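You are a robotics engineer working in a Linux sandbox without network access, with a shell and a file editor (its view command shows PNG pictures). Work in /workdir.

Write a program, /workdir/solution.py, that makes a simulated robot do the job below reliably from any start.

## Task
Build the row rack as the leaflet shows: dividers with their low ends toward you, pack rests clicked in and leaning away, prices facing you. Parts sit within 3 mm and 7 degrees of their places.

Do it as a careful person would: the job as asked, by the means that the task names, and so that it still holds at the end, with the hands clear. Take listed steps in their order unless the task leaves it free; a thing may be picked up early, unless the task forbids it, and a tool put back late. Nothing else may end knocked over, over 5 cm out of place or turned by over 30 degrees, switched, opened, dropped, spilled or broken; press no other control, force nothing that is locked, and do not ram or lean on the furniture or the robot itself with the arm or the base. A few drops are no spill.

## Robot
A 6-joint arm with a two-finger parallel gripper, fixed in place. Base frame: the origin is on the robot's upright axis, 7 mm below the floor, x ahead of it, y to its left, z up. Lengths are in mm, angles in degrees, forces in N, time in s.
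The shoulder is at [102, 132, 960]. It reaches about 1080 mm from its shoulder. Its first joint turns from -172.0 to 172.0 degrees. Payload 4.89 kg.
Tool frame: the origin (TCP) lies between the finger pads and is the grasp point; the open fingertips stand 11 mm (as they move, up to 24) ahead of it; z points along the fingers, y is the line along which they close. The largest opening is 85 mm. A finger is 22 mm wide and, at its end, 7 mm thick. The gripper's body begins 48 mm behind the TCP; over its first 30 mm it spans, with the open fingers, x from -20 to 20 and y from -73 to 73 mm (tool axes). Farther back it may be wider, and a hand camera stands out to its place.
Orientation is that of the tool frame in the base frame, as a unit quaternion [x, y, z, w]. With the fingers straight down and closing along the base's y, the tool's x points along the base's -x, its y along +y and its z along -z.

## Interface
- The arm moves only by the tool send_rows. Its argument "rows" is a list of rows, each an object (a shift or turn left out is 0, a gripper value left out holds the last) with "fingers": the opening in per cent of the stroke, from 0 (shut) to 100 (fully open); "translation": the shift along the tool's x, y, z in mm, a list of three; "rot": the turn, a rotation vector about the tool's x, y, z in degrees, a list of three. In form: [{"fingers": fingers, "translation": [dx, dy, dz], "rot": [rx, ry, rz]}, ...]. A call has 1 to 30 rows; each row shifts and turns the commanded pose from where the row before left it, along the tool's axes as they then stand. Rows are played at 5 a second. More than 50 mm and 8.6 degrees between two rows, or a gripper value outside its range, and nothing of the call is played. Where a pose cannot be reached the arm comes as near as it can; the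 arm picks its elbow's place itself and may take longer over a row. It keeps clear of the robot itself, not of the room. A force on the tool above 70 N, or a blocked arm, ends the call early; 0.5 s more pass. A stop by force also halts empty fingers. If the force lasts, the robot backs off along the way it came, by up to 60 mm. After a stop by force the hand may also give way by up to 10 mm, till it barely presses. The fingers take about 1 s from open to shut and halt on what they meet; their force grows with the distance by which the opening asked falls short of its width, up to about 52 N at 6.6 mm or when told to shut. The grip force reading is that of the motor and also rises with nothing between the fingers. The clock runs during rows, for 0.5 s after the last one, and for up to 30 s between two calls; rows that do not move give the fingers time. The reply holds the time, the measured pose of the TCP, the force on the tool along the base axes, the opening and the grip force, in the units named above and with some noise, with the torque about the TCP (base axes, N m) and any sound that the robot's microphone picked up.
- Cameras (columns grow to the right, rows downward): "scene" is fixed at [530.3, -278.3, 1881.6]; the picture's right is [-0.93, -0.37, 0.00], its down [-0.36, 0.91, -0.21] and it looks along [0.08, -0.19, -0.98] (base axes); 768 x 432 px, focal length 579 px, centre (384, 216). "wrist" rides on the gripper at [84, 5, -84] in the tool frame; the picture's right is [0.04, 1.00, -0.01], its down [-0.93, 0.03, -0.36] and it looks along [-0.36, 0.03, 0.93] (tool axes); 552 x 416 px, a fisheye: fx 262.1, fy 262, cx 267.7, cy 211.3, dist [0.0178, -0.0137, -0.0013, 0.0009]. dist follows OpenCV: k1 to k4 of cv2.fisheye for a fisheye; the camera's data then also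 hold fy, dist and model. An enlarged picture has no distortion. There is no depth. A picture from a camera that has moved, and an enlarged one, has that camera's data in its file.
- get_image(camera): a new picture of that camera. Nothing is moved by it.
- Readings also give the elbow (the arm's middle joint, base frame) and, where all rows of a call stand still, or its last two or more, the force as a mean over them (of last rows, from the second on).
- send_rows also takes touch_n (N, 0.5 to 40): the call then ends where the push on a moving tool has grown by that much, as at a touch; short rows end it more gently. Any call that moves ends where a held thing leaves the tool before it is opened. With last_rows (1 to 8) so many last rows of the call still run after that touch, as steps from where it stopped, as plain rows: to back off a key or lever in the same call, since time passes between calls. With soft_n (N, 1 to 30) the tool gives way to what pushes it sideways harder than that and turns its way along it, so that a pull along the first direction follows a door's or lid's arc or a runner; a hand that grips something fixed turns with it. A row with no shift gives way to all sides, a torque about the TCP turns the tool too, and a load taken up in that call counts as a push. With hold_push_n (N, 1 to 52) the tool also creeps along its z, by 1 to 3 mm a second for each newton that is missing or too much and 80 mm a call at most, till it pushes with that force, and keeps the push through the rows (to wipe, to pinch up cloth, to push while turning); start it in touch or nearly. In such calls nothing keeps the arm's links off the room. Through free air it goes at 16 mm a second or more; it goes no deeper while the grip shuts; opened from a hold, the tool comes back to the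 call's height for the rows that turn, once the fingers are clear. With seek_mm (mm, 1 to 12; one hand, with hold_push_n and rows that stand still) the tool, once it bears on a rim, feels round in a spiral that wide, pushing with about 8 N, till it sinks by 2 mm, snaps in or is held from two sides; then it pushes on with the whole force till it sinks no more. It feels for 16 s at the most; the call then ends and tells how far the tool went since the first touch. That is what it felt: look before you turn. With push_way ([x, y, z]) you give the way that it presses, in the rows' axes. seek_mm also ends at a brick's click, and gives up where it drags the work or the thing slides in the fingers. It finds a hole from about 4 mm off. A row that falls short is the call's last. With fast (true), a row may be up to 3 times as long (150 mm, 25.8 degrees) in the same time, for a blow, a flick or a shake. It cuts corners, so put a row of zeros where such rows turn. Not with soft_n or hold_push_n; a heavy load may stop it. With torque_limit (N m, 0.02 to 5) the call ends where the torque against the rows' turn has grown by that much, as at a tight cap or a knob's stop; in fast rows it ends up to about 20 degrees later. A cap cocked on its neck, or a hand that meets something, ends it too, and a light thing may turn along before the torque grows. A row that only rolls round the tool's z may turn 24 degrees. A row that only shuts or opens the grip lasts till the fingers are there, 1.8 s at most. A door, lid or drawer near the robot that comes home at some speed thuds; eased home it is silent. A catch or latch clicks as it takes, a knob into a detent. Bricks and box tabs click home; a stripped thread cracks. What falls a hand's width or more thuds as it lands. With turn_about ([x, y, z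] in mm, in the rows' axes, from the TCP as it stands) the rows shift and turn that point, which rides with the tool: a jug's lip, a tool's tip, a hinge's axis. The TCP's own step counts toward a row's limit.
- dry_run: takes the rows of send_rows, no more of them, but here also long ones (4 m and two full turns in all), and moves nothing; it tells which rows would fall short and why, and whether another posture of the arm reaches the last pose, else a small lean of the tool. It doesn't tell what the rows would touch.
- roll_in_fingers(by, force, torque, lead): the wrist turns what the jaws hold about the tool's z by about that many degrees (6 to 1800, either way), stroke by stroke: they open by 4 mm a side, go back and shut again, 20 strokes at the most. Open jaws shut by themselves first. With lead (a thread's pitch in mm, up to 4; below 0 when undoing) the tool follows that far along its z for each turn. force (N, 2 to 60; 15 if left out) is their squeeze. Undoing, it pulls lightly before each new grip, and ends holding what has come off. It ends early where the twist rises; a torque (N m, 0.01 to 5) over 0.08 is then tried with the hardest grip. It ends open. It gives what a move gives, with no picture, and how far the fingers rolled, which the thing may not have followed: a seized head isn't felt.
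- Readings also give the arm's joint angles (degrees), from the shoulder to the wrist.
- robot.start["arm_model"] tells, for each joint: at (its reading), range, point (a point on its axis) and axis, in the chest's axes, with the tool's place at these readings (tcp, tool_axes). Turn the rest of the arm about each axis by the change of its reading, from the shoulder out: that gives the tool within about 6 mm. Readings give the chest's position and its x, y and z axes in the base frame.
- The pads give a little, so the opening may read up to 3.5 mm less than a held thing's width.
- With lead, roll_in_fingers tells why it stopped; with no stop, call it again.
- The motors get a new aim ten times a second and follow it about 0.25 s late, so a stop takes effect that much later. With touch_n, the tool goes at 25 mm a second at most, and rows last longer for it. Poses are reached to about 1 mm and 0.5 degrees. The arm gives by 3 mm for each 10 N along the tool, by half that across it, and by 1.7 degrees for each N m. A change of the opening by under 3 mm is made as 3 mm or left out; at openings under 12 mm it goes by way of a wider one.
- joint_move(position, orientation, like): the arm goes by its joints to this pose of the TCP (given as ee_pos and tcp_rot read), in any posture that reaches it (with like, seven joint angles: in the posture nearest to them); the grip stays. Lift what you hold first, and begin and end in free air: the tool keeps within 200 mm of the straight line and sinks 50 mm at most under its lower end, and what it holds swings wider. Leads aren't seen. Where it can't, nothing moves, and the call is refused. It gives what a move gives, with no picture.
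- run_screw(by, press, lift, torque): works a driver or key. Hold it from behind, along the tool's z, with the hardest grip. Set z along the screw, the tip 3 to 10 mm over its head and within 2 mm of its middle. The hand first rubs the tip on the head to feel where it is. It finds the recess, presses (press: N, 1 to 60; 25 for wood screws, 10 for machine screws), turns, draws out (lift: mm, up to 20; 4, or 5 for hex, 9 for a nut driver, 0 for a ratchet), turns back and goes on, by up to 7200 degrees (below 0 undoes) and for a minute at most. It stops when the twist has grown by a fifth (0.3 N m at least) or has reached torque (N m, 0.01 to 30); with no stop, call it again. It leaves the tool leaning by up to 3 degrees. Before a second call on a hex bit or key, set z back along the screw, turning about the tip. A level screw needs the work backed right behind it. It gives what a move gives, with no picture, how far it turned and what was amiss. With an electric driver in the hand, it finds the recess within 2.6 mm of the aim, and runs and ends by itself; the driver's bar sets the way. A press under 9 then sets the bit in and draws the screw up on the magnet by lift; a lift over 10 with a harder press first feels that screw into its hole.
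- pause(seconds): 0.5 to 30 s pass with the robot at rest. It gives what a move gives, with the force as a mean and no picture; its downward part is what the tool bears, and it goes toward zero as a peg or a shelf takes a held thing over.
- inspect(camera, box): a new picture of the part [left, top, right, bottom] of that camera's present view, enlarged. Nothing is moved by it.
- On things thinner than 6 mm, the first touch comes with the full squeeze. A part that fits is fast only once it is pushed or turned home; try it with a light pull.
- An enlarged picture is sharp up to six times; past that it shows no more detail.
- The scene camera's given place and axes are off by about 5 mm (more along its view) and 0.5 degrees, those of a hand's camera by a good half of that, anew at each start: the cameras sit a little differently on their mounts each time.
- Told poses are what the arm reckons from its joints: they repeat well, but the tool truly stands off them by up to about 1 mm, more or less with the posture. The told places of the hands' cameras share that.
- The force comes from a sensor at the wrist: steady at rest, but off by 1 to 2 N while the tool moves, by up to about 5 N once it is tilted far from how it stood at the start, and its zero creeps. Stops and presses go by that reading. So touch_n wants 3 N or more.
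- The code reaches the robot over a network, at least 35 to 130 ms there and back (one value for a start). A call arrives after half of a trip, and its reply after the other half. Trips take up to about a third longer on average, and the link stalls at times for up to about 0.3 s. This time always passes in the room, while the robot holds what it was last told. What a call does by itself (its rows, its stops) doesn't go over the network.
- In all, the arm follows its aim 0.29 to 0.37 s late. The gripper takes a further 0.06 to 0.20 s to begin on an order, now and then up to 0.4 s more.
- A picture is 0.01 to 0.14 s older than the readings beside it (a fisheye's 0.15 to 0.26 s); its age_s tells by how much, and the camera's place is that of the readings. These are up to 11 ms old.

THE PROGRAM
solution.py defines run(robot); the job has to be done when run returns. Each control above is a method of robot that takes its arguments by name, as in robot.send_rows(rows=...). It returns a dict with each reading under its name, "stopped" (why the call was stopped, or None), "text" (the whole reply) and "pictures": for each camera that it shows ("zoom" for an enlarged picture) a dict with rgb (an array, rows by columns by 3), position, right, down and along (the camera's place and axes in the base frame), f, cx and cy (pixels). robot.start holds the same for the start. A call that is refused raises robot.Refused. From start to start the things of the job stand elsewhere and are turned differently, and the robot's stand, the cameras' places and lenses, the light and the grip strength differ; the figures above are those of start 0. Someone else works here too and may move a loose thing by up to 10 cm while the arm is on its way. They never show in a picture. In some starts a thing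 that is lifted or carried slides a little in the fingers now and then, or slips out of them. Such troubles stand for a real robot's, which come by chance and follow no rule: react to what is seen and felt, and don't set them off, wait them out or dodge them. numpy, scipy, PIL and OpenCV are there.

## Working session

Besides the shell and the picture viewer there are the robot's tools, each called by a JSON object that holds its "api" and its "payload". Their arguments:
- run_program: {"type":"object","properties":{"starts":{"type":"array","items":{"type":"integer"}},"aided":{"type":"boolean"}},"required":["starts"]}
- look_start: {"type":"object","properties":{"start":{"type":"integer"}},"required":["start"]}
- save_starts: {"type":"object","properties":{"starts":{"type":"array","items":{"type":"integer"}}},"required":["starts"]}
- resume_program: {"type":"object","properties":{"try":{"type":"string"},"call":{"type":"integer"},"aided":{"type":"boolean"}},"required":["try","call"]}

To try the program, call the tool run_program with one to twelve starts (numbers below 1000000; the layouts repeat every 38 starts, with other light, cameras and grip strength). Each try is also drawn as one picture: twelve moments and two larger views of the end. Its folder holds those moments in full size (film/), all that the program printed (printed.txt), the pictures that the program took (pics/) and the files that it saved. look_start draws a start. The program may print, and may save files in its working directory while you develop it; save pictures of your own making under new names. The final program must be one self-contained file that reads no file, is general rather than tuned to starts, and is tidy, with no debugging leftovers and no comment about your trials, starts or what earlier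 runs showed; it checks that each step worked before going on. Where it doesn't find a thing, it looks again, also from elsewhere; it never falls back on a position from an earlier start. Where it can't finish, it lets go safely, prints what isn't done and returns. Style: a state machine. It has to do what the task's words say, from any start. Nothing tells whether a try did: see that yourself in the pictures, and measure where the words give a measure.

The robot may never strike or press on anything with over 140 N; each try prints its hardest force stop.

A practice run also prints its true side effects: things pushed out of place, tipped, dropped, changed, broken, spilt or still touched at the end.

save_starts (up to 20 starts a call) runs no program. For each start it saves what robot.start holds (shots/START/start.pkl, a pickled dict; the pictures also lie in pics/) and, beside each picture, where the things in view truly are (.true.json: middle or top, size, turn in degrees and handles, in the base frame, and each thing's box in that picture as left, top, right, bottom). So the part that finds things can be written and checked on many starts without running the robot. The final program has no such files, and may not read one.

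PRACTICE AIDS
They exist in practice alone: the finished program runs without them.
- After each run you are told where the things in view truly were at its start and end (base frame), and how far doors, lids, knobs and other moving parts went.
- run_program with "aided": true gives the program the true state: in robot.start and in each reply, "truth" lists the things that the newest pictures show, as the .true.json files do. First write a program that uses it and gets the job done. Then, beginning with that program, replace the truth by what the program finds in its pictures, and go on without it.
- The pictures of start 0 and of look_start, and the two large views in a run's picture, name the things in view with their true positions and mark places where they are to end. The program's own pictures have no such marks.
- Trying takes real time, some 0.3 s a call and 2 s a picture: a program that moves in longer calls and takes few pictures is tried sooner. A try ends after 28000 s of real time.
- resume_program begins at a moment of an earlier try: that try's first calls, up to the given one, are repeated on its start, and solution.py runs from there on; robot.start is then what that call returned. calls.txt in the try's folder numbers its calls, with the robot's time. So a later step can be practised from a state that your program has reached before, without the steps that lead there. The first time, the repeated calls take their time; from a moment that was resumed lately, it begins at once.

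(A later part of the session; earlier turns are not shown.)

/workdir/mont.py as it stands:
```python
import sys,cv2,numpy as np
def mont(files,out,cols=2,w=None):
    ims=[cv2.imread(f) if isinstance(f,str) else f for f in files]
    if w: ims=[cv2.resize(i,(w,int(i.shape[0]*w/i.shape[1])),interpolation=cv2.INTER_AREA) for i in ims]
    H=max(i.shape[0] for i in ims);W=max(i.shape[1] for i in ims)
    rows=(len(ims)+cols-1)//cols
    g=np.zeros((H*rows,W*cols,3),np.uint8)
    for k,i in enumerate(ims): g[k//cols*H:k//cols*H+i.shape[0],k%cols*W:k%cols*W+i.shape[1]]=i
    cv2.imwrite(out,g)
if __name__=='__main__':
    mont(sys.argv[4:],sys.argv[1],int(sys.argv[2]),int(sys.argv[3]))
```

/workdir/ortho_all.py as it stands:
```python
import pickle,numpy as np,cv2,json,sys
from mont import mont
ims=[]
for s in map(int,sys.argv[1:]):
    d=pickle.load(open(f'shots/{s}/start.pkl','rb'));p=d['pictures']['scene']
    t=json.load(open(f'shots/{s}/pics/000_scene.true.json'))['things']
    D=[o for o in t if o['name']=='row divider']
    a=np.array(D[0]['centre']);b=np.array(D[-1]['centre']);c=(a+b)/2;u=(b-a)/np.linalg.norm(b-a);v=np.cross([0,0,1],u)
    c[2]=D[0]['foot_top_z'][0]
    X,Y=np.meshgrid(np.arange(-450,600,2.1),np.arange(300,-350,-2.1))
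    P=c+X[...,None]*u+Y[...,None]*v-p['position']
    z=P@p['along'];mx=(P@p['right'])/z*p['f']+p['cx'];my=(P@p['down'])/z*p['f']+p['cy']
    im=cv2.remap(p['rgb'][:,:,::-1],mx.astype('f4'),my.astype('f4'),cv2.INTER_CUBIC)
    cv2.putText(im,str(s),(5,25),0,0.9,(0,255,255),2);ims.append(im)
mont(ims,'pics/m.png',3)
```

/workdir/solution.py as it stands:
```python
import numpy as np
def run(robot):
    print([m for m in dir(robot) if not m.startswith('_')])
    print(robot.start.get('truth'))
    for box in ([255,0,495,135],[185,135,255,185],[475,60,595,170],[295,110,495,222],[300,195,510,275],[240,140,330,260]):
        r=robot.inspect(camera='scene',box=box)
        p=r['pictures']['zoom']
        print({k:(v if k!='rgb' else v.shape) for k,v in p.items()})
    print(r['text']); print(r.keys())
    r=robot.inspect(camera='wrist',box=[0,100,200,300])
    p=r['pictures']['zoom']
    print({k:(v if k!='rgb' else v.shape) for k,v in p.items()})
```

View /workdir/pics/m.png

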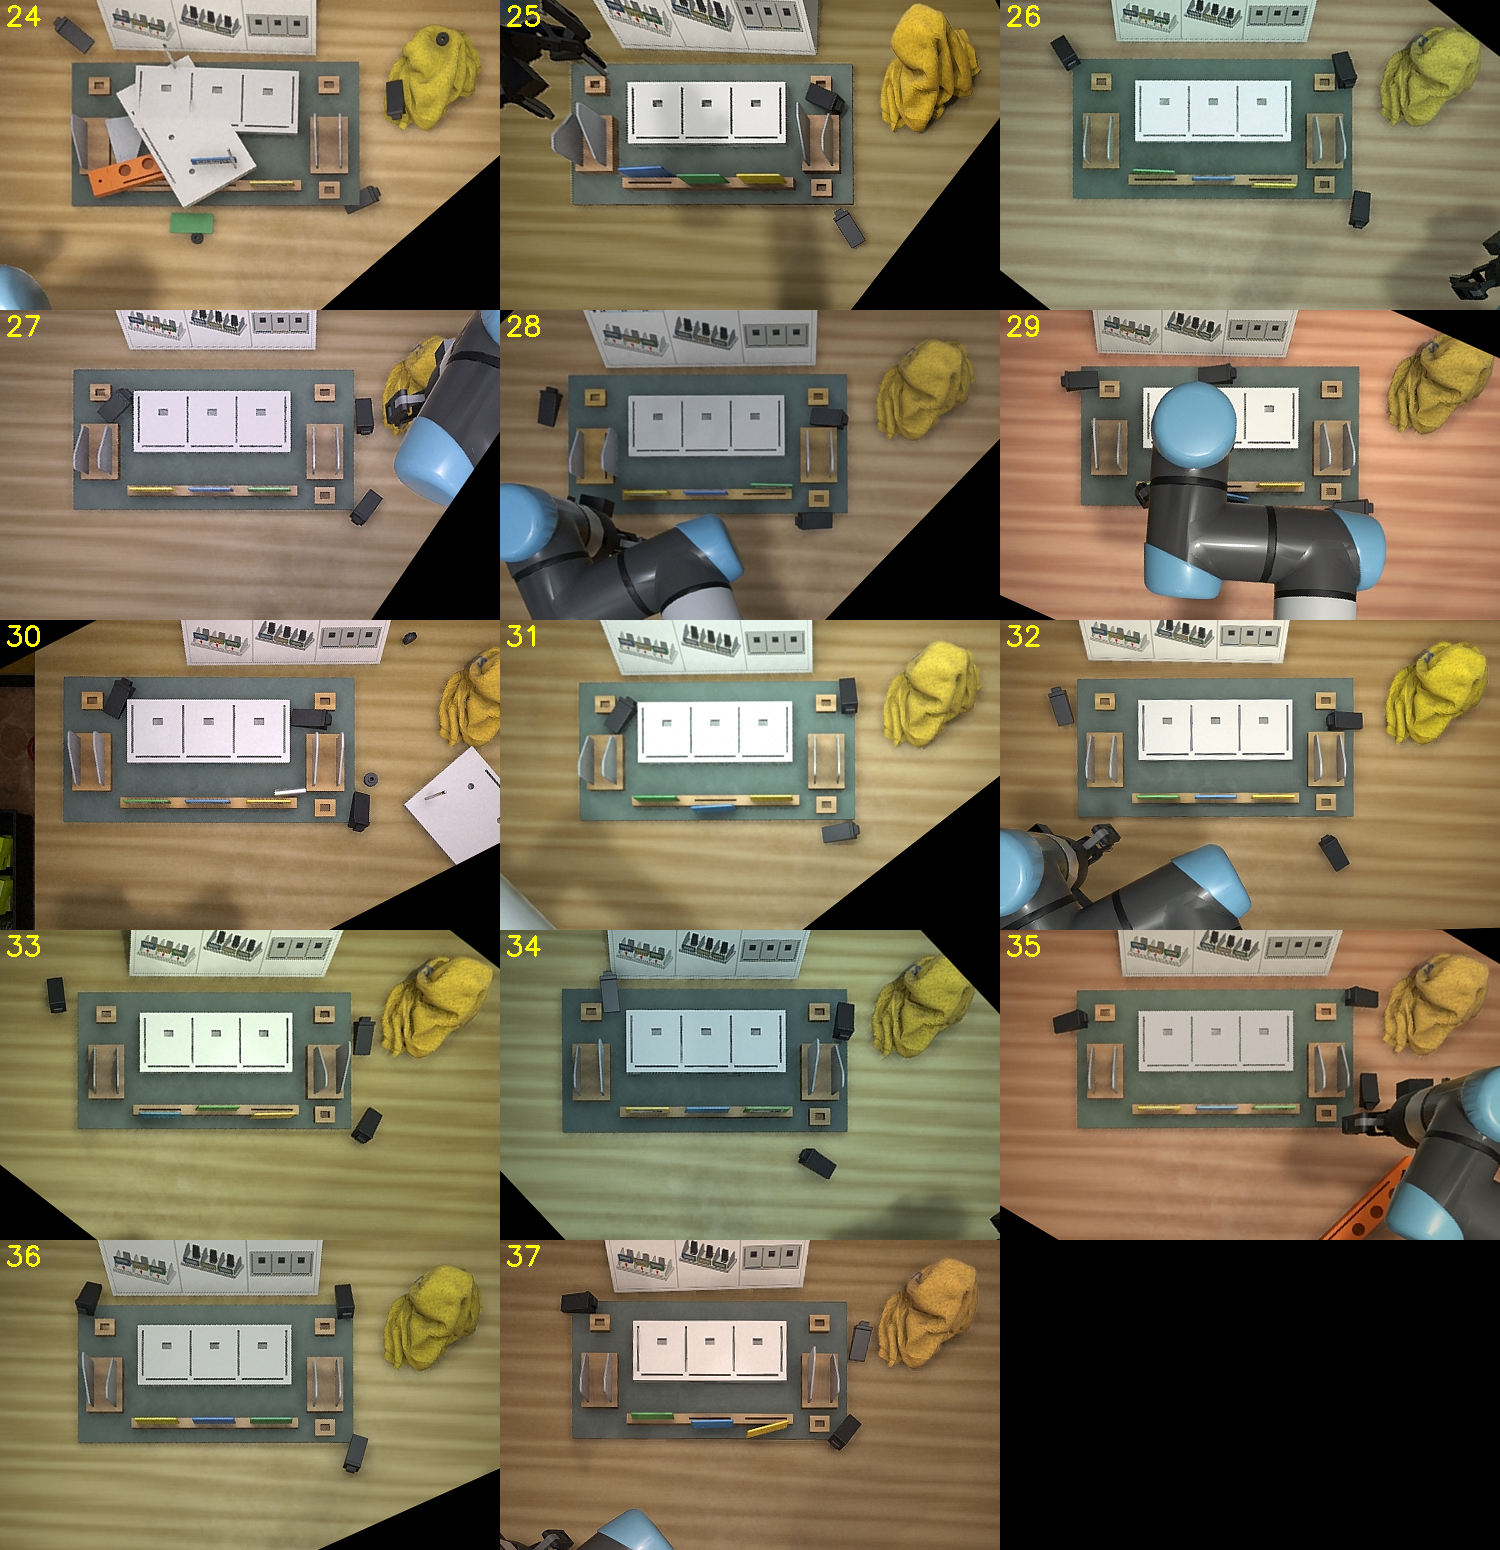

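```bash
cd /workdir; python3 ortho_all.py 38 45 1000 1001 1002; cat > lay.py <<'EOF'
import pickle,numpy as np,cv2,json,sys
for s in map(int,sys.argv[1:]):
    t=json.load(open(f'shots/{s}/pics/000_scene.true.json'))['things']
    D=[o for o in t if o['name']=='row divider']
    F=[o for o in t if o['name']=='price fence']
    R=[o for o in t if o['name']=='pack rest']
    P=np.array([o['centre'] for o in D]);a=P[P[:,1].argmax()];b=P[P[:,1].argmin()];c=(a+b)/2;u=(b-a)/np.linalg.norm(b-a);v=np.cross([0,0,1],u)
    z0=D[0]['foot_top_z'][0]
    L=lambda o:(int((o['centre']-c)@u),int((o['centre']-c)@v),int(o['centre'][2]-z0),int((o['yaw']-np.degrees(np.arctan2(u[1],u[0]))+180.5)%360-180),o['tilt'])
    print(s,s%38,len(D),'c',c.round(),'r',int(np.hypot(*c[:2])),'ang',int(np.degrees(np.arctan2(v[1],v[0]))),'S',round(np.linalg.norm(b-a)),'D',[(L(o)[3],o['tilt']) for o in D]);print('     F',[L(o) for o in F],'R',[L(o) for o in R])
EOF
python3 lay.py 0 38 7 45 12 1000 13 1001 14 1002
```

```text
0 0 4 c [ 608. -546.  793.] r 816 ang -56 S 508 D [(-89, 0), (-89, 0), (-89, 0), (-89, 0)]
     F [(-15, -100, 19, -169, 0), (117, -80, 22, -179, 0), (-117, -80, 22, -179, 0)] R [(-338, 149, -4, -122, 110), (276, 182, 1, 167, 117), (342, 43, -4, -78, 110)]
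38 0 4 c [ 608. -546.  793.] r 816 ang -56 S 508 D [(-89, 0), (-89, 0), (-89, 0), (-89, 0)]
     F [(-15, -100, 19, -169, 0), (117, -80, 22, -179, 0), (-117, -80, 22, -179, 0)] R [(-338, 149, -4, -122, 110), (276, 182, 1, 167, 117), (342, 43, -4, -78, 110)]
7 7 4 c [ 652. -258.  791.] r 701 ang -35 S 522 D [(90, 3), (90, 0), (90, 3), (90, 2)]
     F [(0, -82, 22, 0, 0), (120, -83, 22, 0, 3), (-149, -45, -1, 0, 90)] R [(-325, 154, 0, 50, 102), (276, 200, -1, -80, 106), (333, -30, -5, -4, 110)]
45 7 4 c [ 652. -258.  791.] r 701 ang -35 S 522 D [(90, 3), (90, 0), (90, 3), (90, 2)]
     F [(0, -82, 22, 0, 0), (120, -83, 22, 0, 3), (-149, -45, -1, 0, 90)] R [(-325, 154, 0, 50, 102), (276, 200, -1, -80, 106), (333, -30, -5, -4, 110)]
12 12 4 c [ 662. -388.  786.] r 767 ang -34 S 533 D [(-89, 0), (-89, 0), (-89, 0), (-89, 0)]
     F [(0, -83, 23, -179, 0), (123, -83, 23, -179, 0), (-122, -83, 23, -179, 0)] R [(-331, 160, 0, 158, 105), (289, 174, 4, 65, 111), (335, -87, -4, -17, 110)]
1000 12 4 c [ 662. -388.  786.] r 767 ang -34 S 533 D [(-89, 0), (-89, 0), (-89, 0), (-89, 0)]
     F [(0, -83, 23, -179, 0), (123, -83, 23, -179, 0), (-122, -83, 23, -179, 0)] R [(-331, 160, 0, 158, 105), (289, 174, 4, 65, 111), (335, -87, -4, -17, 110)]
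13 13 4 c [656. -50. 793.] r 657 ang -14 S 537 D [(-89, 0), (-89, 0), (-89, 0), (-89, 0)]
     F [(0, -84, 23, -179, 0), (124, -83, 23, -179, 0), (-123, -83, 23, -179, 0)] R [(-315, 202, -1, 150, 109), (303, 122, 4, 27, 110), (268, -142, 0, 124, 103)]
1001 13 4 c [656. -50. 793.] r 657 ang -14 S 537 D [(-89, 0), (-89, 0), (-89, 0), (-89, 0)]
     F [(0, -84, 23, -179, 0), (124, -83, 23, -179, 0), (-123, -83, 23, -179, 0)] R [(-315, 202, -1, 150, 109), (303, 122, 4, 27, 110), (268, -142, 0, 124, 103)]
14 14 4 c [626. 156. 786.] r 644 ang -1 S 523 D [(-89, 0), (90, 0), (-89, 0), (-89, 0)]
     F [(-11, -101, 19, 173, 0), (121, -82, 22, -179, 0), (-120, -82, 22, -179, 0)] R [(-286, 144, 4, 1, 110), (283, 122, 4, 159, 110), (329, 15, -1, -27, 101)]
1002 14 4 c [626. 156. 786.] r 644 ang -1 S 523 D [(-89, 0), (90, 0), (-89, 0), (-89, 0)]
     F [(-11, -101, 19, 173, 0), (121, -82, 22, -179, 0), (-120, -82, 22, -179, 0)] R [(-286, 144, 4, 1, 110), (283, 122, 4, 159, 110), (329, 15, -1, -27, 101)]
```

View /workdir/pics/m.png

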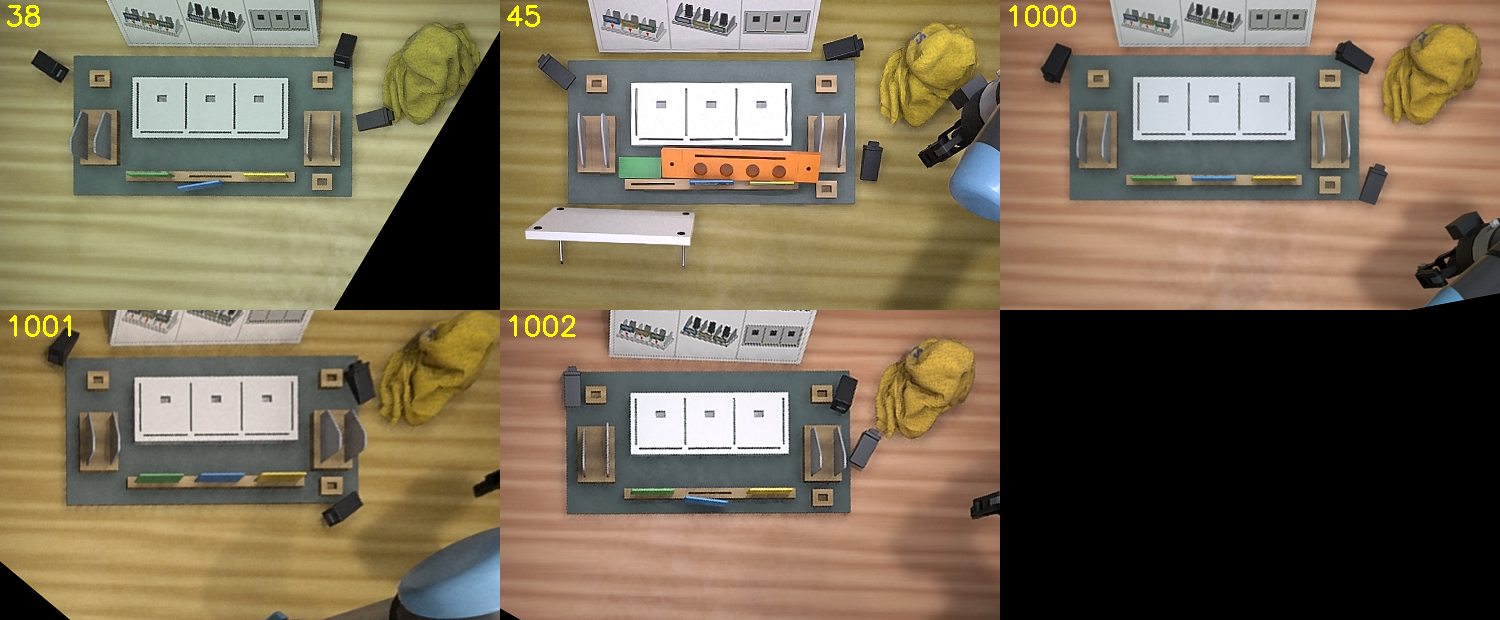

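```bash
cd /workdir; mkdir -p dev; cat > dev/ex_base.py <<'EOF'
import numpy as np, cv2, pickle, time
from scipy.spatial.transform import Rotation as Rot
Z=np.array([0,0,1.])
def unit(v):
    v=np.asarray(v,float); return v/np.linalg.norm(v)
def rv(v): return Rot.from_rotvec(v,degrees=True).as_matrix()
class Arm:
    def __init__(s,robot):
        s.robot=robot; s.take(robot.start)
        w=robot.start['pictures']['wrist']
        s.cp=s.R.T@(w['position']-s.p); s.cR=s.R.T@np.array([w['right'],w['down'],w['along']]).T
        s.w=w; s.log=[]
    def take(s,r):
        s.r=r; s.p=np.array(r['ee_pos']); s.R=Rot.from_quat(r['tcp_rot']).as_matrix(); return r
    def go(s,p,R=None,f=None,step=45,**k):
        R=s.R if R is None else R
        d=Rot.from_matrix(s.R.T@R).as_rotvec(degrees=True)
        n=int(max(1,np.ceil(np.linalg.norm(p-s.p)/step),np.ceil(np.linalg.norm(d)/8)))
        rows=[];Rc=s.R
        for i in range(n):
            row=dict(translation=list(Rc.T@(p-s.p)/n),rot=list(d/n))
            if f is not None: row['fingers']=f
            rows.append(row);Rc=Rc@rv(d/n)
        t=time.time()
        for i in range(0,n,30):
            r=s.take(s.robot.send_rows(rows=rows[i:i+30],**k))
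        print('go',n,'err',(s.p-p).round(2),Rot.from_matrix(s.R.T@R).as_rotvec(degrees=True).round(2),'F',r['force'],'op',r['opening'],r['stopped'],'t',r['t'],'real %.1f'%(time.time()-t),list(r['pictures']))
        return r
    def cam_to(s,target,dist,R):
        s.go(target-dist*R@s.cR[:,2]-R@s.cp,R)
        s.take(s.robot.pause(seconds=0.5))
    def zoom(s,h,c=None,name=''):
        cx,cy=(s.w['cx'],s.w['cy']) if c is None else c
        t=time.time()
        z=s.robot.inspect(camera='wrist',box=[cx-h,cy-h,cx+h,cy+h])['pictures']['zoom']
        print('zoom',name,z['f'],z['cx'],z['cy'],z['rgb'].shape,'real %.1f'%(time.time()-t))
        s.log.append((name,z,s.p,s.R))
    def szoom(s,P,h,name=''):
        c=s.robot.start['pictures']['scene'];d=P-c['position'];z=d@c['along']
        x=d@c['right']/z*c['f']+c['cx'];y=d@c['down']/z*c['f']+c['cy'];h=h/z*c['f']
        z=s.robot.inspect(camera='scene',box=[max(0,x-h*16/9),max(0,y-h),min(768,x+h*16/9),min(432,y+h)])['pictures']['zoom']
        s.log.append((name,z,s.p,s.R))
def down(xdir):
    x=unit(xdir);return np.array([x,np.cross(-Z,x),-Z]).T
def board(robot):
    t=robot.start['truth']
    P=np.array([o['centre'] for o in t if o['name']=='row divider']);a=P[P[:,1].argmax()];b=P[P[:,1].argmin()];c=(a+b)/2;u=unit(b-a);v=np.cross(Z,u)
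    c[2]=[o for o in t if o['name']=='row divider'][0]['foot_top_z'][0]
    return c,u,v,t
EOF
cat dev/ex_base.py > solution.py; cat >> solution.py <<'EOF'
def run(robot):
    a=Arm(robot);c,u,v,t=board(robot)
    R0=down(-v)
    B=lambda x,y,z:c+x*u+y*v+z*Z
    a.cam_to(B(0,35,15),330,R0);print(a.r['text'])
    a.zoom(200,name='all');a.zoom(130,name='base')
    for x in (-100,0,100):
        a.cam_to(B(x,35,15),220,rv(-u*15)@R0);a.zoom(90,name='base%d'%x)
    a.cam_to(B(0,230,90),330,rv(u*25)@R0);a.zoom(160,name='leaflet')
    a.cam_to(B(0,-80,25),220,rv(u*25)@R0);a.zoom(70,name='fence')
    a.cam_to(B(255,-95,10),220,R0);a.zoom(50,name='holder')
    P=np.array([o for o in t if o['name']=='pack rest'][2]['centre'])
    a.cam_to(P,230,rv(-u*20)@R0);a.zoom(55,name='rest')
    a.cam_to(P,230,rv(u*30)@R0);a.zoom(55,name='rest')
    a.cam_to(P,230,rv(Z*50)@rv(u*30)@R0);a.zoom(55,name='rest')
    a.cam_to(P,250,rv(Z*90)@rv(u*35)@R0);a.zoom(55,name='rest')
    a.cam_to(B(255,0,35),280,rv(Z*90)@rv(u*25)@R0);a.zoom(70,name='div')
    a.cam_to(B(233,0,35),250,rv(Z*90)@rv(-u*20)@R0);a.zoom(80,name='div')
    a.go(B(0,-150,200),R0)
    a.cam_to(B(208,0,35),230,rv(-Z*90)@rv(u*35)@R0);a.zoom(80,name='div')
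    a.go(B(0,-150,200),R0)
    R=rv(v*80)@R0
    a.go(B(-100,-100,250),R);a.szoom(a.p-130*a.R[:,2],150,'hand')
    a.go(B(-100,-100,250),R@rv([0,0,90]));a.szoom(a.p-130*a.R[:,2],150,'hand')
    a.szoom(a.p-50*a.R[:,2],80,'hand')
    for f in (55,40,18,5):
        a.go(a.p,f=f);a.szoom(a.p-50*a.R[:,2],80,'hand')
    pickle.dump(a.log,open('log.pkl','wb'))
EOF
```

```text
(no output)
```

{"api": "run_program", "payload": {"starts": [4], "aided": true}}

```text
start 4: the program crashed; ended at 4 s after 3 calls; force stops 0; side effects: none; picture: runs/006_start4/film.png
truly, at the start (base frame, mm): row divider middle [722.0, 314.0, 796.0], turned 166.0 degrees; row divider middle [711.0, 268.0, 796.0], turned 166.0 degrees; row divider middle [609.0, -139.0, 796.0], turned 166.0 degrees; row divider middle [598.0, -185.0, 796.0], turned 166.0 degrees; price fence middle [581.0, 84.0, 782.0], turned 76.0 degrees; price fence middle [552.0, -32.0, 782.0], turned 76.0 degrees; price fence middle [610.0, 199.0, 782.0], turned 76.0 degrees; pack rest middle [815.0, 351.0, 761.0], turned -156.0 degrees; pack rest middle [675.0, -209.0, 764.0], turned 158.0 degrees; pack rest middle [514.0, -234.0, 756.0], turned -95.0 degrees; yellow t-shirt middle [689.0, -409.0, 786.0], its own corners (two of the hem, then the upper outer ends) [[610.0, -379.0, 750.0], [703.0, -384.0, 750.0], [681.0, -511.0, 750.0], [651.0, -322.0, 750.0]], the middle of its top edge [758.0, -497.0, 756.0], 17% lying open
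truly, at the end (base frame, mm): row divider middle [722.0, 314.0, 796.0], turned 166.0 degrees; row divider middle [711.0, 268.0, 796.0], turned 166.0 degrees; row divider middle [609.0, -139.0, 796.0], turned 166.0 degrees; row divider middle [598.0, -185.0, 796.0], turned 166.0 degrees; price fence middle [581.0, 84.0, 782.0], turned 76.0 degrees; price fence middle [552.0, -32.0, 782.0], turned 76.0 degrees; price fence middle [610.0, 199.0, 782.0], turned 76.0 degrees; pack rest middle [815.0, 351.0, 761.0], turned -156.0 degrees; pack rest middle [675.0, -209.0, 764.0], turned 158.0 degrees; pack rest middle [514.0, -234.0, 756.0], turned -95.0 degrees; row rack parts board middle [688.0, 57.0, 761.0], turned -104.0 degrees; row rack base middle [720.0, 49.0, 766.0], turned -104.0 degrees; row rack leaflet middle [948.0, -10.0, 883.0], turned -105.0 degrees
go 9 err [ 0.14  0.82 -0.07] [-0.36 -0.07  0.06] F [-0.1, -0.2, 0.5] op 85.1 None t 2.6 real 1.3 []
t: 3.6
ee_pos: [606.9, 64.3, 978.5]
tcp_rot: [0.121, 0.993, -0.001, 0.0]
force: [-0.3, -0.4, 0.4]
mean force: [-0.11, -0.39, 0.37]
wrist_torque: [0.05, -0.05, 0.01]
opening: 85.1
gripper_force: 0.0
joint angles: [-7.4, 10.2, 0.0, 103.6, 113.8, 90.1, 6.5]
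elbow: [134.8, -3.0, 1378.2]
chest position: [-0.0, -0.0, 960.1]
chest axes: [[1.0, 0.0, 0.0], [0.0, 1.0, 0.0], [0.0, 0.0, 1.0]]
Traceback (most recent call last):
  File "solution.py", line 55, in run
    a.zoom(200,name='all');a.zoom(130,name='base')
    ~~~~~~^^^^^^^^^^^^^^^^
  File "solution.py", line 35, in zoom
    z=s.robot.inspect(camera='wrist',box=[cx-h,cy-h,cx+h,cy+h])['pictures']['zoom']
      ~~~~~~~~~~~~~~~^^^^^^^^^^^^^^^^^^^^^^^^^^^^^^^^^^^^^^^^^^
Refused: -0.6999999999999886 is not a number from 0 to 416
```

```bash
cd /workdir; sed -i "s/a.zoom(200,name='all')/a.zoom(185,name='all')/" solution.py
```

```text
(no output)
```

{"api": "run_program", "payload": {"starts": [4], "aided": true}}

```text
start 4: the program ran to its end; ended at 65 s after 58 calls; force stops 0; side effects: none; picture: runs/007_start4/film.png
truly, at the start (base frame, mm): row divider middle [722.0, 314.0, 796.0], turned 166.0 degrees; row divider middle [711.0, 268.0, 796.0], turned 166.0 degrees; row divider middle [609.0, -139.0, 796.0], turned 166.0 degrees; row divider middle [598.0, -185.0, 796.0], turned 166.0 degrees; price fence middle [581.0, 84.0, 782.0], turned 76.0 degrees; price fence middle [552.0, -32.0, 782.0], turned 76.0 degrees; price fence middle [610.0, 199.0, 782.0], turned 76.0 degrees; pack rest middle [815.0, 351.0, 761.0], turned -156.0 degrees; pack rest middle [675.0, -209.0, 764.0], turned 158.0 degrees; pack rest middle [514.0, -234.0, 756.0], turned -95.0 degrees; yellow t-shirt middle [689.0, -409.0, 786.0], its own corners (two of the hem, then the upper outer ends) [[610.0, -379.0, 750.0], [703.0, -384.0, 750.0], [681.0, -511.0, 750.0], [651.0, -322.0, 750.0]], the middle of its top edge [758.0, -497.0, 756.0], 17% lying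 open
truly, at the end (base frame, mm): row divider middle [722.0, 314.0, 796.0], turned 166.0 degrees; row divider middle [711.0, 268.0, 796.0], turned 166.0 degrees; row divider middle [609.0, -139.0, 796.0], turned 166.0 degrees; row divider middle [598.0, -185.0, 796.0], turned 166.0 degrees; pack rest middle [815.0, 351.0, 761.0], turned -156.0 degrees; pack rest middle [675.0, -209.0, 764.0], turned 158.0 degrees; pack rest middle [514.0, -234.0, 756.0], turned -95.0 degrees; row rack parts board middle [688.0, 57.0, 761.0], turned -104.0 degrees; row rack base middle [720.0, 49.0, 766.0], turned -104.0 degrees; row rack leaflet middle [948.0, -10.0, 883.0], turned -105.0 degrees
[0.1, 0.2, -0.3] op 85.1 None t 9.8 real 1.4 []
zoom base0 839.8 275.8 275.8 (552, 552, 3) real 0.5
go 3 err [ 0.86 -0.07 -0.02] [ 0.27  0.03 -0.14] F [0.4, 0.2, -0.6] op 85.1 None t 12.4 real 0.9 []
zoom base100 839.8 275.8 275.8 (552, 552, 3) real 0.5
go 5 err [-0.42  0.69 -0.4 ] [-0.16  0.16  0.1 ] F [0.0, -0.2, 0.8] op 85.1 None t 15.4 real 1.1 []
zoom leaflet 397.1 275.8 275.8 (552, 552, 3) real 0.5
go 6 err [ 0.38 -0.06  0.55] [-0.05  0.14  0.08] F [0.6, 0.1, 1.0] op 85.1 None t 18.7 real 1.2 []
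zoom fence 1110.7 275.8 275.8 (552, 552, 3) real 0.5
go 6 err [-0.53  0.03  0.22] [ 0.11 -0.01 -0.05] F [-0.1, 0.0, 0.2] op 85.1 None t 21.9 real 1.1 []
zoom holder 1583.0 275.8 275.8 (552, 552, 3) real 0.5
go 3 err [ 0.    0.12 -0.73] [ 0.21 -0.11 -0.01] F [0.3, -0.3, -0.9] op 85.1 None t 24.4 real 0.8 []
zoom rest 1433.5 275.8 275.8 (552, 552, 3) real 0.5
go 7 err [ 0.5  -0.21  0.49] [0.07 0.11 0.02] F [0.4, 0.3, 1.6] op 85.1 None t 27.8 real 1.2 []
zoom rest 1433.5 275.8 275.8 (552, 552, 3) real 0.5
go 7 err [-0.52  0.04 -0.31] [ 0.07 -0.12  0.13] F [0.4, 0.5, 0.3] op 85.1 None t 31.1 real 1.2 []
zoom rest 1433.5 275.8 275.8 (552, 552, 3) real 0.5
go 6 err [ 0.36 -0.02  0.85] [-0.11  0.02  0.28] F [-0.1, 0.3, -0.5] op 85.1 None t 34.3 real 1.1 []
zoom rest 1433.5 275.8 275.8 (552, 552, 3) real 0.5
go 3 err [ 0.39  0.08 -0.18] [ 0.16 -0.25  0.03] F [-0.1, -0.7, -0.9] op 85.1 None t 37.0 real 0.8 []
zoom div 1110.7 275.8 275.8 (552, 552, 3) real 0.5
go 6 err [-0.49 -0.41 -0.15] [-0.09  0.16 -0.25] F [-0.1, -0.4, 0.7] op 85.1 None t 40.1 real 1.1 []
zoom div 959.5 275.8 275.8 (552, 552, 3) real 0.5
go 12 err [-0.73  0.33  0.3 ] [-0.04 -0.34  0.06] F [0.3, -0.6, 0.2] op 85.1 None t 44.5 real 1.7 []
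go 12 err [ 0.41 -0.15  0.56] [0.17 0.13 0.02] F [-0.1, 0.9, 0.5] op 85.1 None t 47.7 real 1.8 []
zoom div 959.5 275.8 275.8 (552, 552, 3) real 0.5
go 12 err [1.97 0.23 0.6 ] [-0.01 -0.11 -0.18] F [0.3, -0.6, 0.0] op 85.1 None t 52.0 real 1.7 []
go 11 err [-0.17 -1.16  0.1 ] [0.2  0.4  0.02] F [0.0, 0.6, -1.8] op 85.1 None t 55.0 real 1.7 []
go 12 err [0.23 0.64 0.2 ] [-0.35  0.18  0.  ] F [0.2, 0.0, -1.4] op 85.1 None t 58.3 real 1.7 []
go 1 err [-0.1 -0.1  0. ] [0. 0. 0.] F [0.3, 0.0, -1.5] op 47.4 None t 60.0 real 0.8 []
go 1 err [0. 0. 0.] [0. 0. 0.] F [0.3, -0.2, -1.4] op 34.4 None t 61.5 real 0.7 []
go 1 err [0. 0. 0.] [0. 0. 0.] F [0.3, 0.1, -1.5] op 15.2 None t 63.0 real 0.7 []
go 1 err [0. 0. 0.] [0. 0. 0.] F [0.3, 0.1, -1.5] op 4.4 None t 64.5 real 0.8 []
```

```bash
cd /workdir; ls runs/007_start4 runs/007_start4/pics | grep -v json | tr '\n' ' '; python3 -c "
import pickle
from mont import mont
L=pickle.load(open('runs/007_start4/log.pkl','rb'))
print([(i,l[0]) for i,l in enumerate(L)])
mont([L[i][1]['rgb'][:,:,::-1] for i in (0,3,5,6,8,9,10,11,14)],'pics/m.png',3)
mont([l[1]['rgb'][:,:,::-1] for l in L if l[0]=='hand'][:6],'pics/m2.png',2)
"
```

```text
runs/007_start4: calls.txt film film.png log.pkl pics printed.txt solution.py  runs/007_start4/pics: 000_scene.png 000_wrist.png 003_zoom.png 004_zoom.png 008_zoom.png 011_zoom.png 015_zoom.png 018_zoom.png 022_zoom.png 025_zoom.png 029_zoom.png 032_zoom.png 036_zoom.png 039_zoom.png 043_zoom.png 046_zoom.png 051_zoom.png 055_zoom.png 058_zoom.png 059_zoom.png 061_zoom.png 063_zoom.png 065_zoom.png 068_zoom.png [(0, 'all'), (1, 'base'), (2, 'base-100'), (3, 'base0'), (4, 'base100'), (5, 'leaflet'), (6, 'fence'), (7, 'holder'), (8, 'rest'), (9, 'rest'), (10, 'rest'), (11, 'rest'), (12, 'div'), (13, 'div'), (14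, 'div'), (15, 'hand'), (16, 'hand'), (17, 'hand'), (18, 'hand'), (19, 'hand'), (20, 'hand'), (21, 'hand')]
```

View /workdir/pics/m.png

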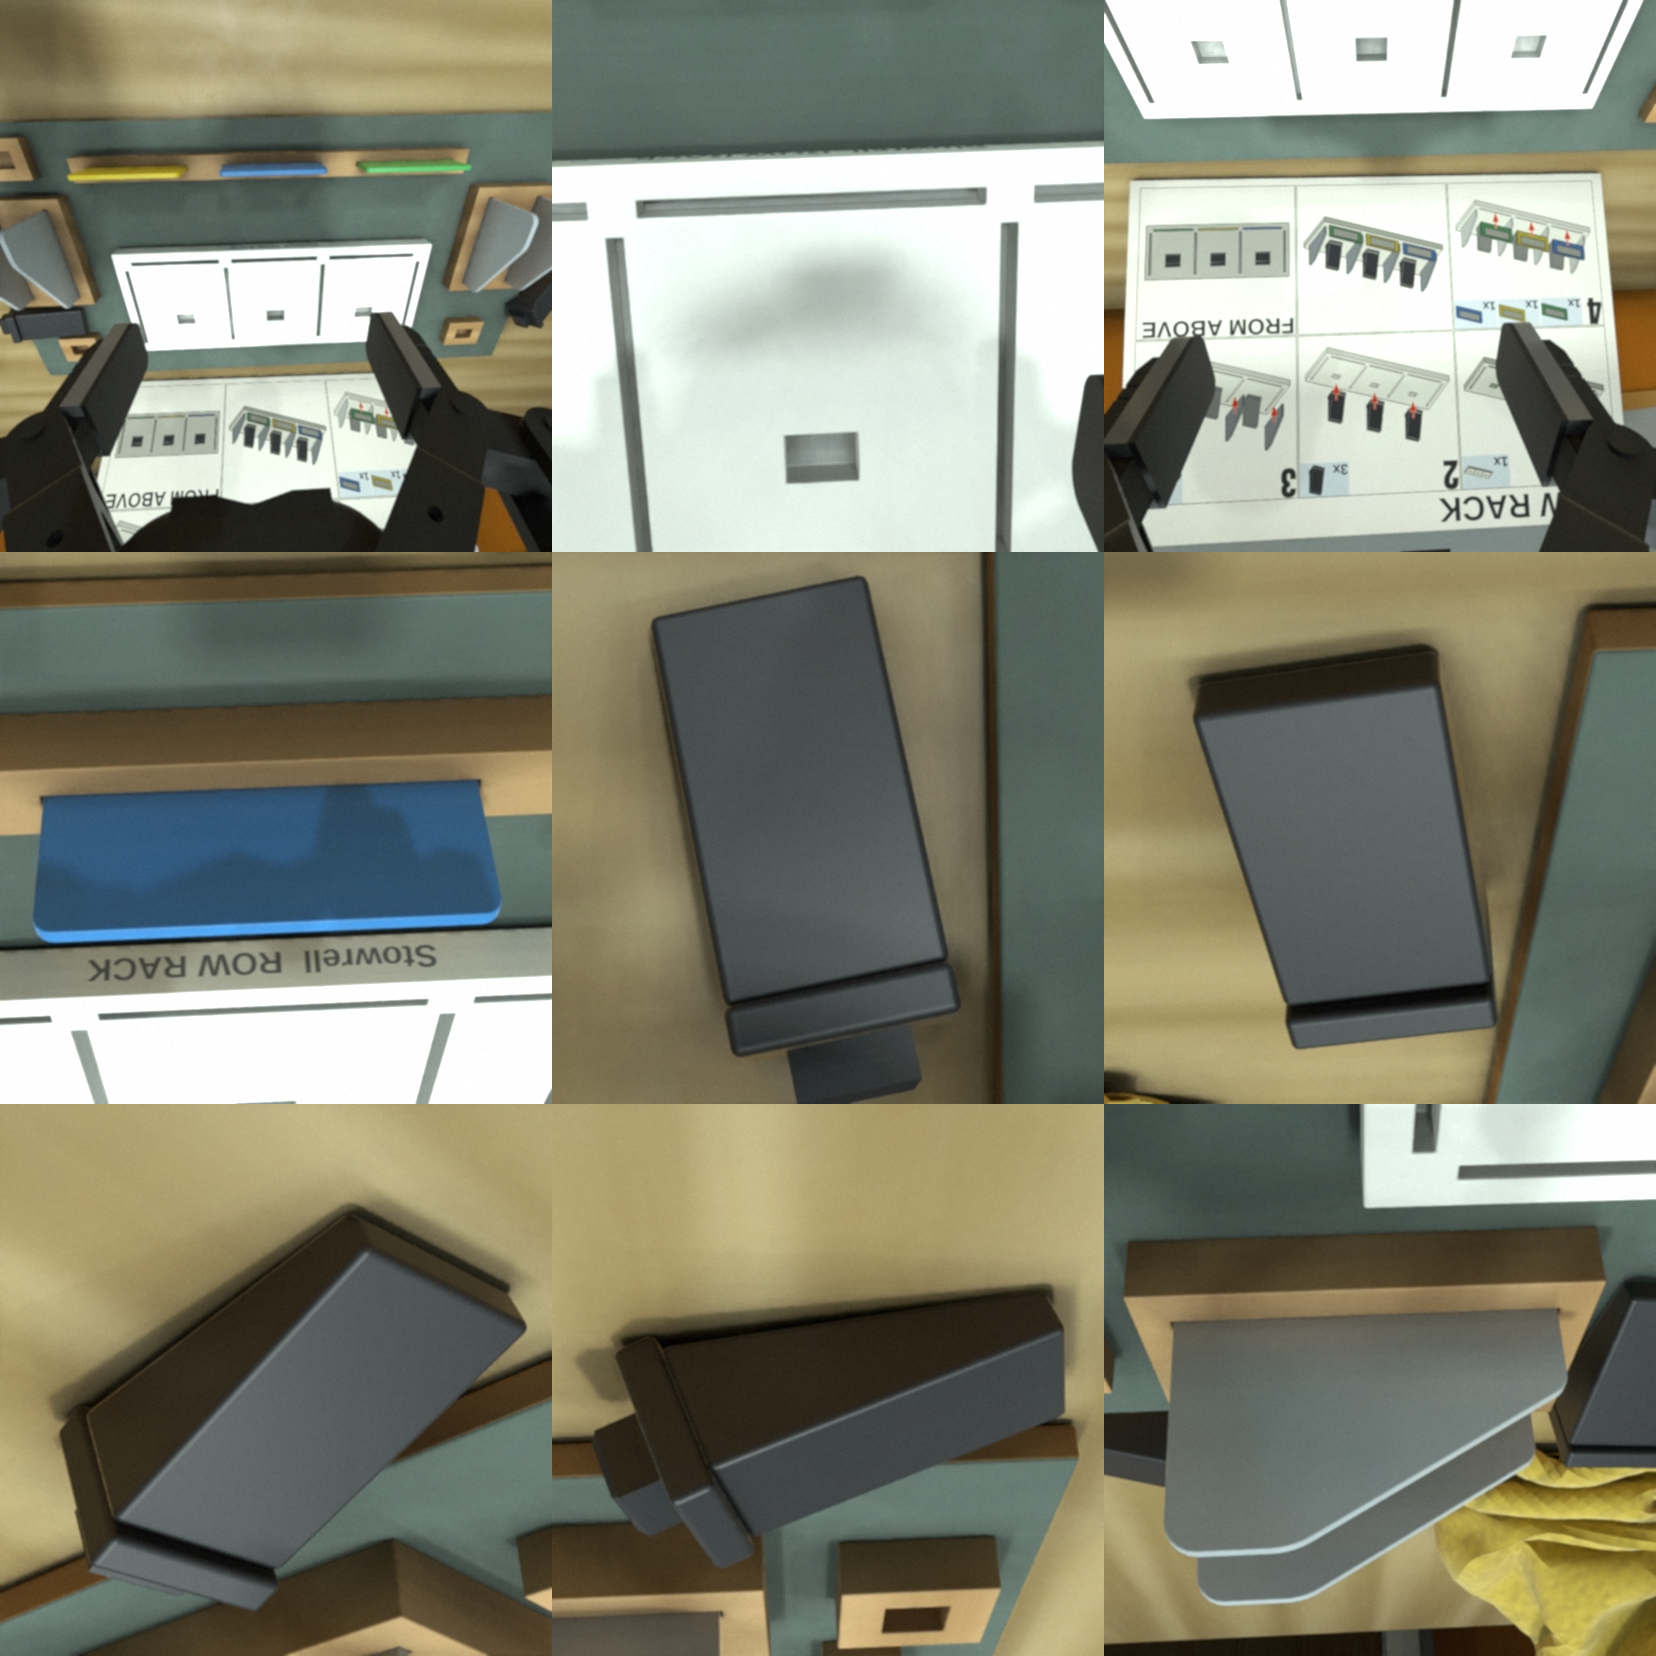

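View /workdir/pics/m2.png

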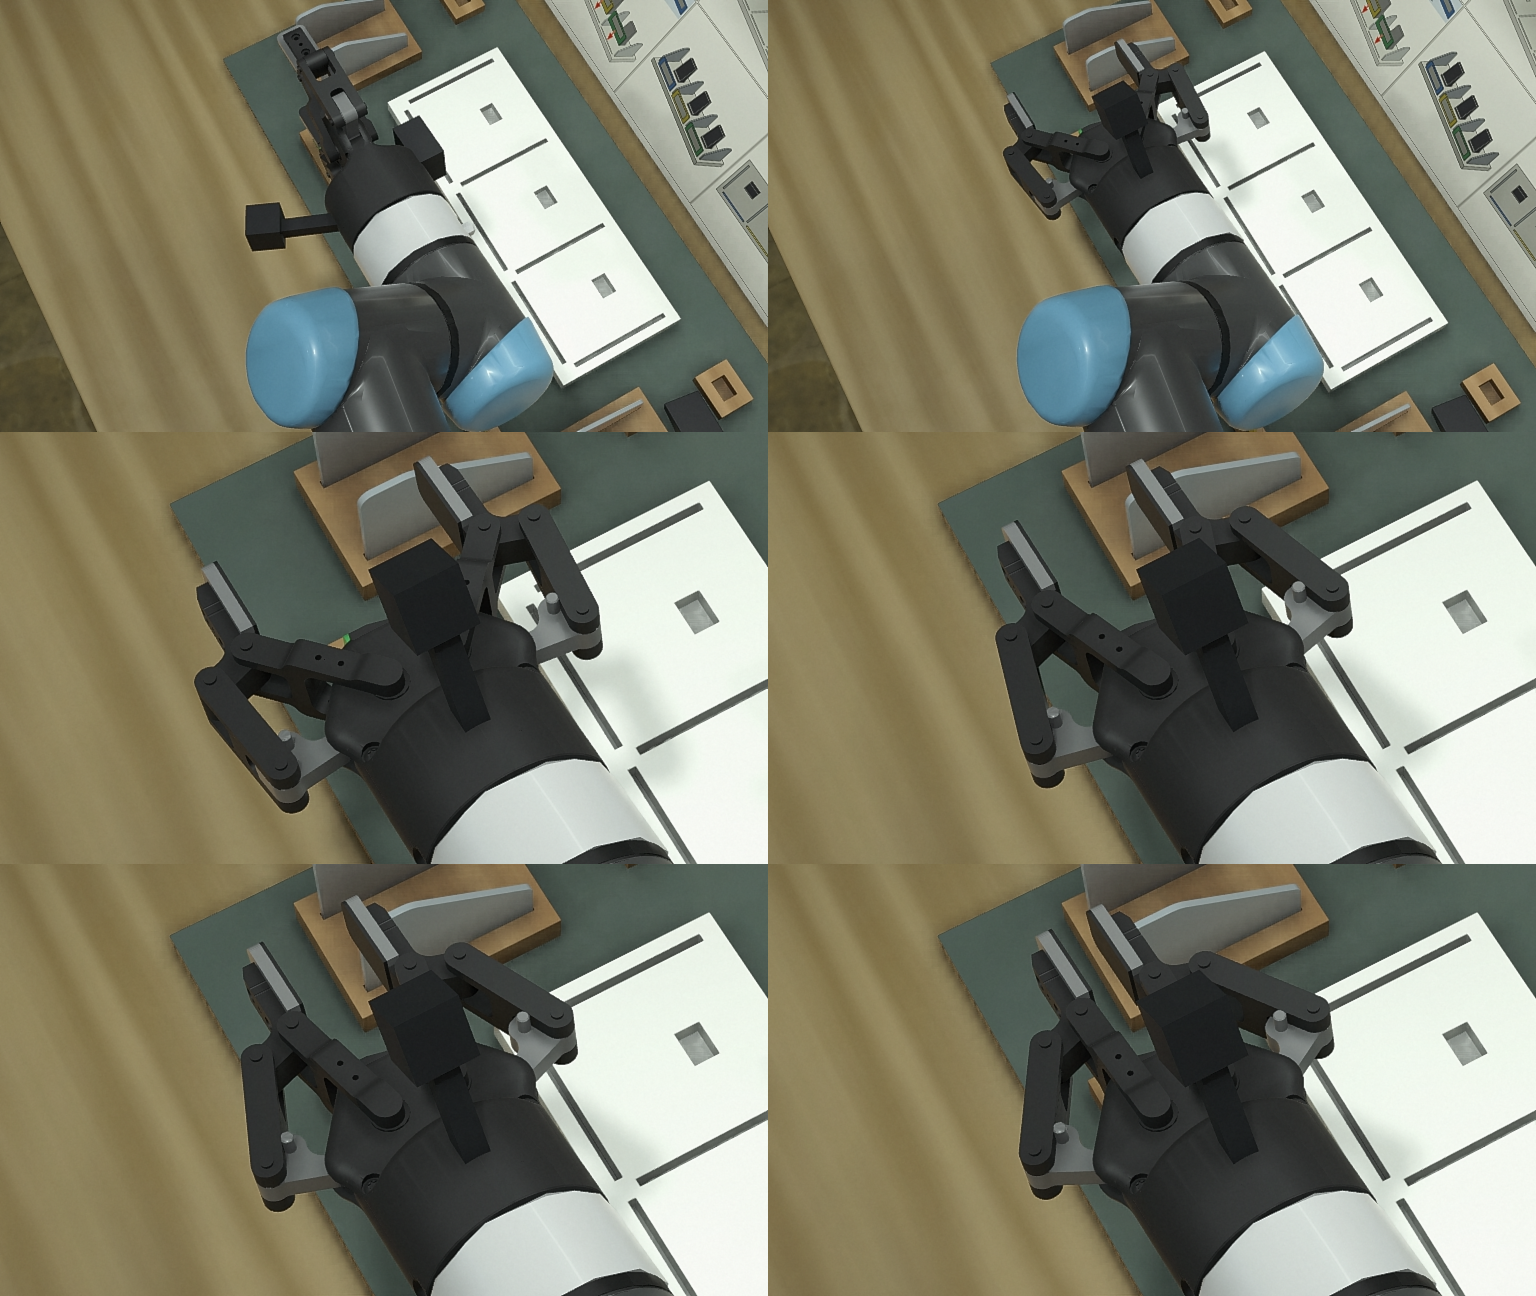

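```bash
cd /workdir; cat > dev/ortho.py <<'EOF'
import numpy as np,cv2
def ortho(p,O,ex,ey,xr,yr,res,grid=10):
    X,Y=np.meshgrid(np.arange(xr[0],xr[1],res),np.arange(yr[1],yr[0],-res))
    P=O+X[...,None]*ex+Y[...,None]*ey-p['position']
    z=P@p['along'];mx=(P@p['right'])/z*p['f']+p['cx']-.5;my=(P@p['down'])/z*p['f']+p['cy']-.5
    im=cv2.remap(np.ascontiguousarray(p['rgb'][:,:,::-1]),mx.astype('f4'),my.astype('f4'),cv2.INTER_CUBIC)
    ov=im.copy()
    for x in range(int(np.ceil(xr[0]/grid))*grid,int(xr[1]),grid):
        c=int(round((x-xr[0])/res));cv2.line(ov,(c,0),(c,9999),(0,0,255) if x%(5*grid)==0 else (255,255,0),1)
    for y in range(int(np.ceil(yr[0]/grid))*grid,int(yr[1]),grid):
        c=int(round((yr[1]-y)/res));cv2.line(ov,(0,c),(9999,c),(0,0,255) if y%(5*grid)==0 else (255,255,0),1)
    im=cv2.addWeighted(im,.75,ov,.25,0)
    for x in range(int(np.ceil(xr[0]/grid/5))*grid*5,int(xr[1]),grid*5): cv2.putText(im,str(x),(int((x-xr[0])/res),12),0,.4,(255,255,255),1)
    for y in range(int(np.ceil(yr[0]/grid/5))*grid*5,int(yr[1]),grid*5): cv2.putText(im,str(y),(0,int((yr[1]-y)/res)),0,.4,(255,255,255),1)
    return im
EOF
python3 -c "
import pickle,numpy as np
from mont import mont
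from dev.ortho import *
L=pickle.load(open('runs/007_start4/log.pkl','rb'))
n,z,p,R=L[15];a=ortho(z,p,R[:,0],R[:,2],(-110,130),(-260,40),.5)
n,z,p,R=L[18];b=ortho(z,p+11*R[:,0],R[:,1],R[:,2],(-80,80),(-130,40),.3)
n,z,p,R=L[20];c=ortho(z,p+11*R[:,0],R[:,1],R[:,2],(-80,80),(-130,40),.3)
print(R.T@(z['position']-p),L[15][3].T@(z['position']-p))
mont([a,b,c],'pics/m.png',3)
t=np.radians(-104);u=np.array([np.cos(t),np.sin(t),0]);v=np.cross([0,0,1],u)
d=pickle.load(open('shots/4/start.pkl','rb'))['pictures']['scene']
mont([ortho(L[0][1],np.array([720,49,775]),u,v,(-310,310),(-200,140),.42)],'pics/m2.png',1)
from scipy.spatial.transform import Rotation as Rot
for s in list(range(12))+[38,1000]:
  d=pickle.load(open(f'shots/{s}/start.pkl','rb'));w=d['pictures']['wrist'];R=Rot.from_quat(d['tcp_rot']).as_matrix()
  print((R.T@(w['position']-d['ee_pos'])).round(1),(R.T@w['along']).round(2),(R.T@w['right']).round(2),w['f'],w['cx'],w['cy'],d['chest position'],d['joint angles'],d['arm_model']['range'][1])
"
```

```text
[ 672.23350262 -136.18838095 -518.5022014 ] [ 129.27355528  675.65685588 -515.81571419]
[ 83.4   5.  -84.5] [-0.36  0.03  0.93] [ 0.04  1.   -0.01] 262.1 267.7 211.3 [0.1, 0.0, 960.0] [-17.5, -0.7, 0.0, 99.2, 98.4, 90.0, -17.5] [-95.0, 112.0]
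[ 76.1  -3.3 -85.7] [-0.41  0.01  0.91] [0.1  0.99 0.03] 272.6 276.5 209.9 [0.1, -0.1, 960.0] [-15.4, 9.3, 0.0, 99.1, 108.5, 90.0, -15.4] [-95.0, 112.0]
[ 78.4   3.2 -85.5] [-0.39  0.02  0.92] [0.09 1.   0.01] 279.0 272.6 214.5 [-0.1, 0.2, 959.8] [-63.0, 5.2, 0.0, 100.1, 105.3, 90.0, -63.2] [-95.0, 112.0]
[ 83.8  -5.5 -86. ] [-0.43  0.05  0.9 ] [-0.07  0.99 -0.09] 286.7 281.0 206.0 [0.1, 0.1, 959.9] [-43.7, -14.1, 0.0, 118.4, 104.2, 90.1, -43.6] [-95.0, 112.0]
[ 76.2   2.3 -83.9] [-0.49  0.03  0.87] [-0.02  1.   -0.05] 292.9 285.2 199.3 [-0.0, -0.0, 960.1] [-54.3, -5.7, 0.0, 110.4, 104.8, 90.0, -54.3] [-95.0, 112.0]
[ 75.4   3.5 -85.5] [-0.37 -0.03  0.93] [0.   1.   0.04] 289.4 281.2 206.5 [-0.0, -0.0, 960.0] [-97.7, -1.3, 0.0, 115.5, 114.2, 90.0, -97.7] [-95.0, 112.0]
[ 77.7  -4.2 -84.2] [-0.47  0.05  0.88] [ 0.    1.   -0.06] 283.7 281.6 209.2 [0.1, -0.0, 960.0] [-95.7, 20.0, 0.0, 86.7, 106.7, 90.0, -95.6] [-95.0, 112.0]
[ 75.9  -4.  -84.2] [-0.41 -0.02  0.91] [-0.06  1.   -0.  ] 297.1 292.6 204.7 [0.1, -0.1, 960.1] [-88.9, 2.5, 0.0, 97.8, 100.4, 90.0, -88.9] [-95.0, 112.0]
[ 79.3  -2.6 -85.2] [-0.49 -0.05  0.87] [0.02 1.   0.06] 275.3 274.0 211.2 [-0.1, -0.1, 960.2] [42.8, -12.5, 0.0, 111.3, 98.8, 90.0, 42.8] [-95.0, 112.0]
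[ 77.2  -4.2 -85. ] [-0.48  0.05  0.88] [ 0.04  1.   -0.04] 274.7 282.5 209.7 [0.1, 0.0, 959.8] [-17.6, -0.9, 0.0, 98.1, 97.2, 90.0, -17.6] [-95.0, 112.0]
[ 76.4   2.2 -82.8] [-0.41  0.03  0.91] [ 0.06  1.   -0.01] 278.6 281.7 209.1 [0.2, -0.2, 960.0] [-106.1, 14.2, 0.0, 91.3, 105.6, 89.9, -106.0] [-95.0, 112.0]
[ 79.   -2.  -81.9] [-0.36  0.03  0.93] [-0.03  1.   -0.04] 268.3 268.3 209.1 [0.0, 0.1, 960.0] [-25.4, 2.3, 0.0, 102.4, 104.7, 90.0, -25.5] [-95.0, 112.0]
[ 75.1   1.6 -81.8] [-0.49 -0.04  0.87] [-0.01  1.    0.04] 289.6 269.7 196.2 [-0.1, -0.1, 960.0] [-14.8, 5.0, 0.0, 94.1, 99.1, 90.0, -14.9] [-95.0, 112.0]
[ 81.2  -0.1 -82.9] [-0.49  0.04  0.87] [0.11 0.99 0.02] 285.8 281.9 214.8 [0.1, -0.2, 960.0] [-84.0, 12.4, 0.0, 90.9, 103.3, 90.0, -84.1] [-95.0, 112.0]
```

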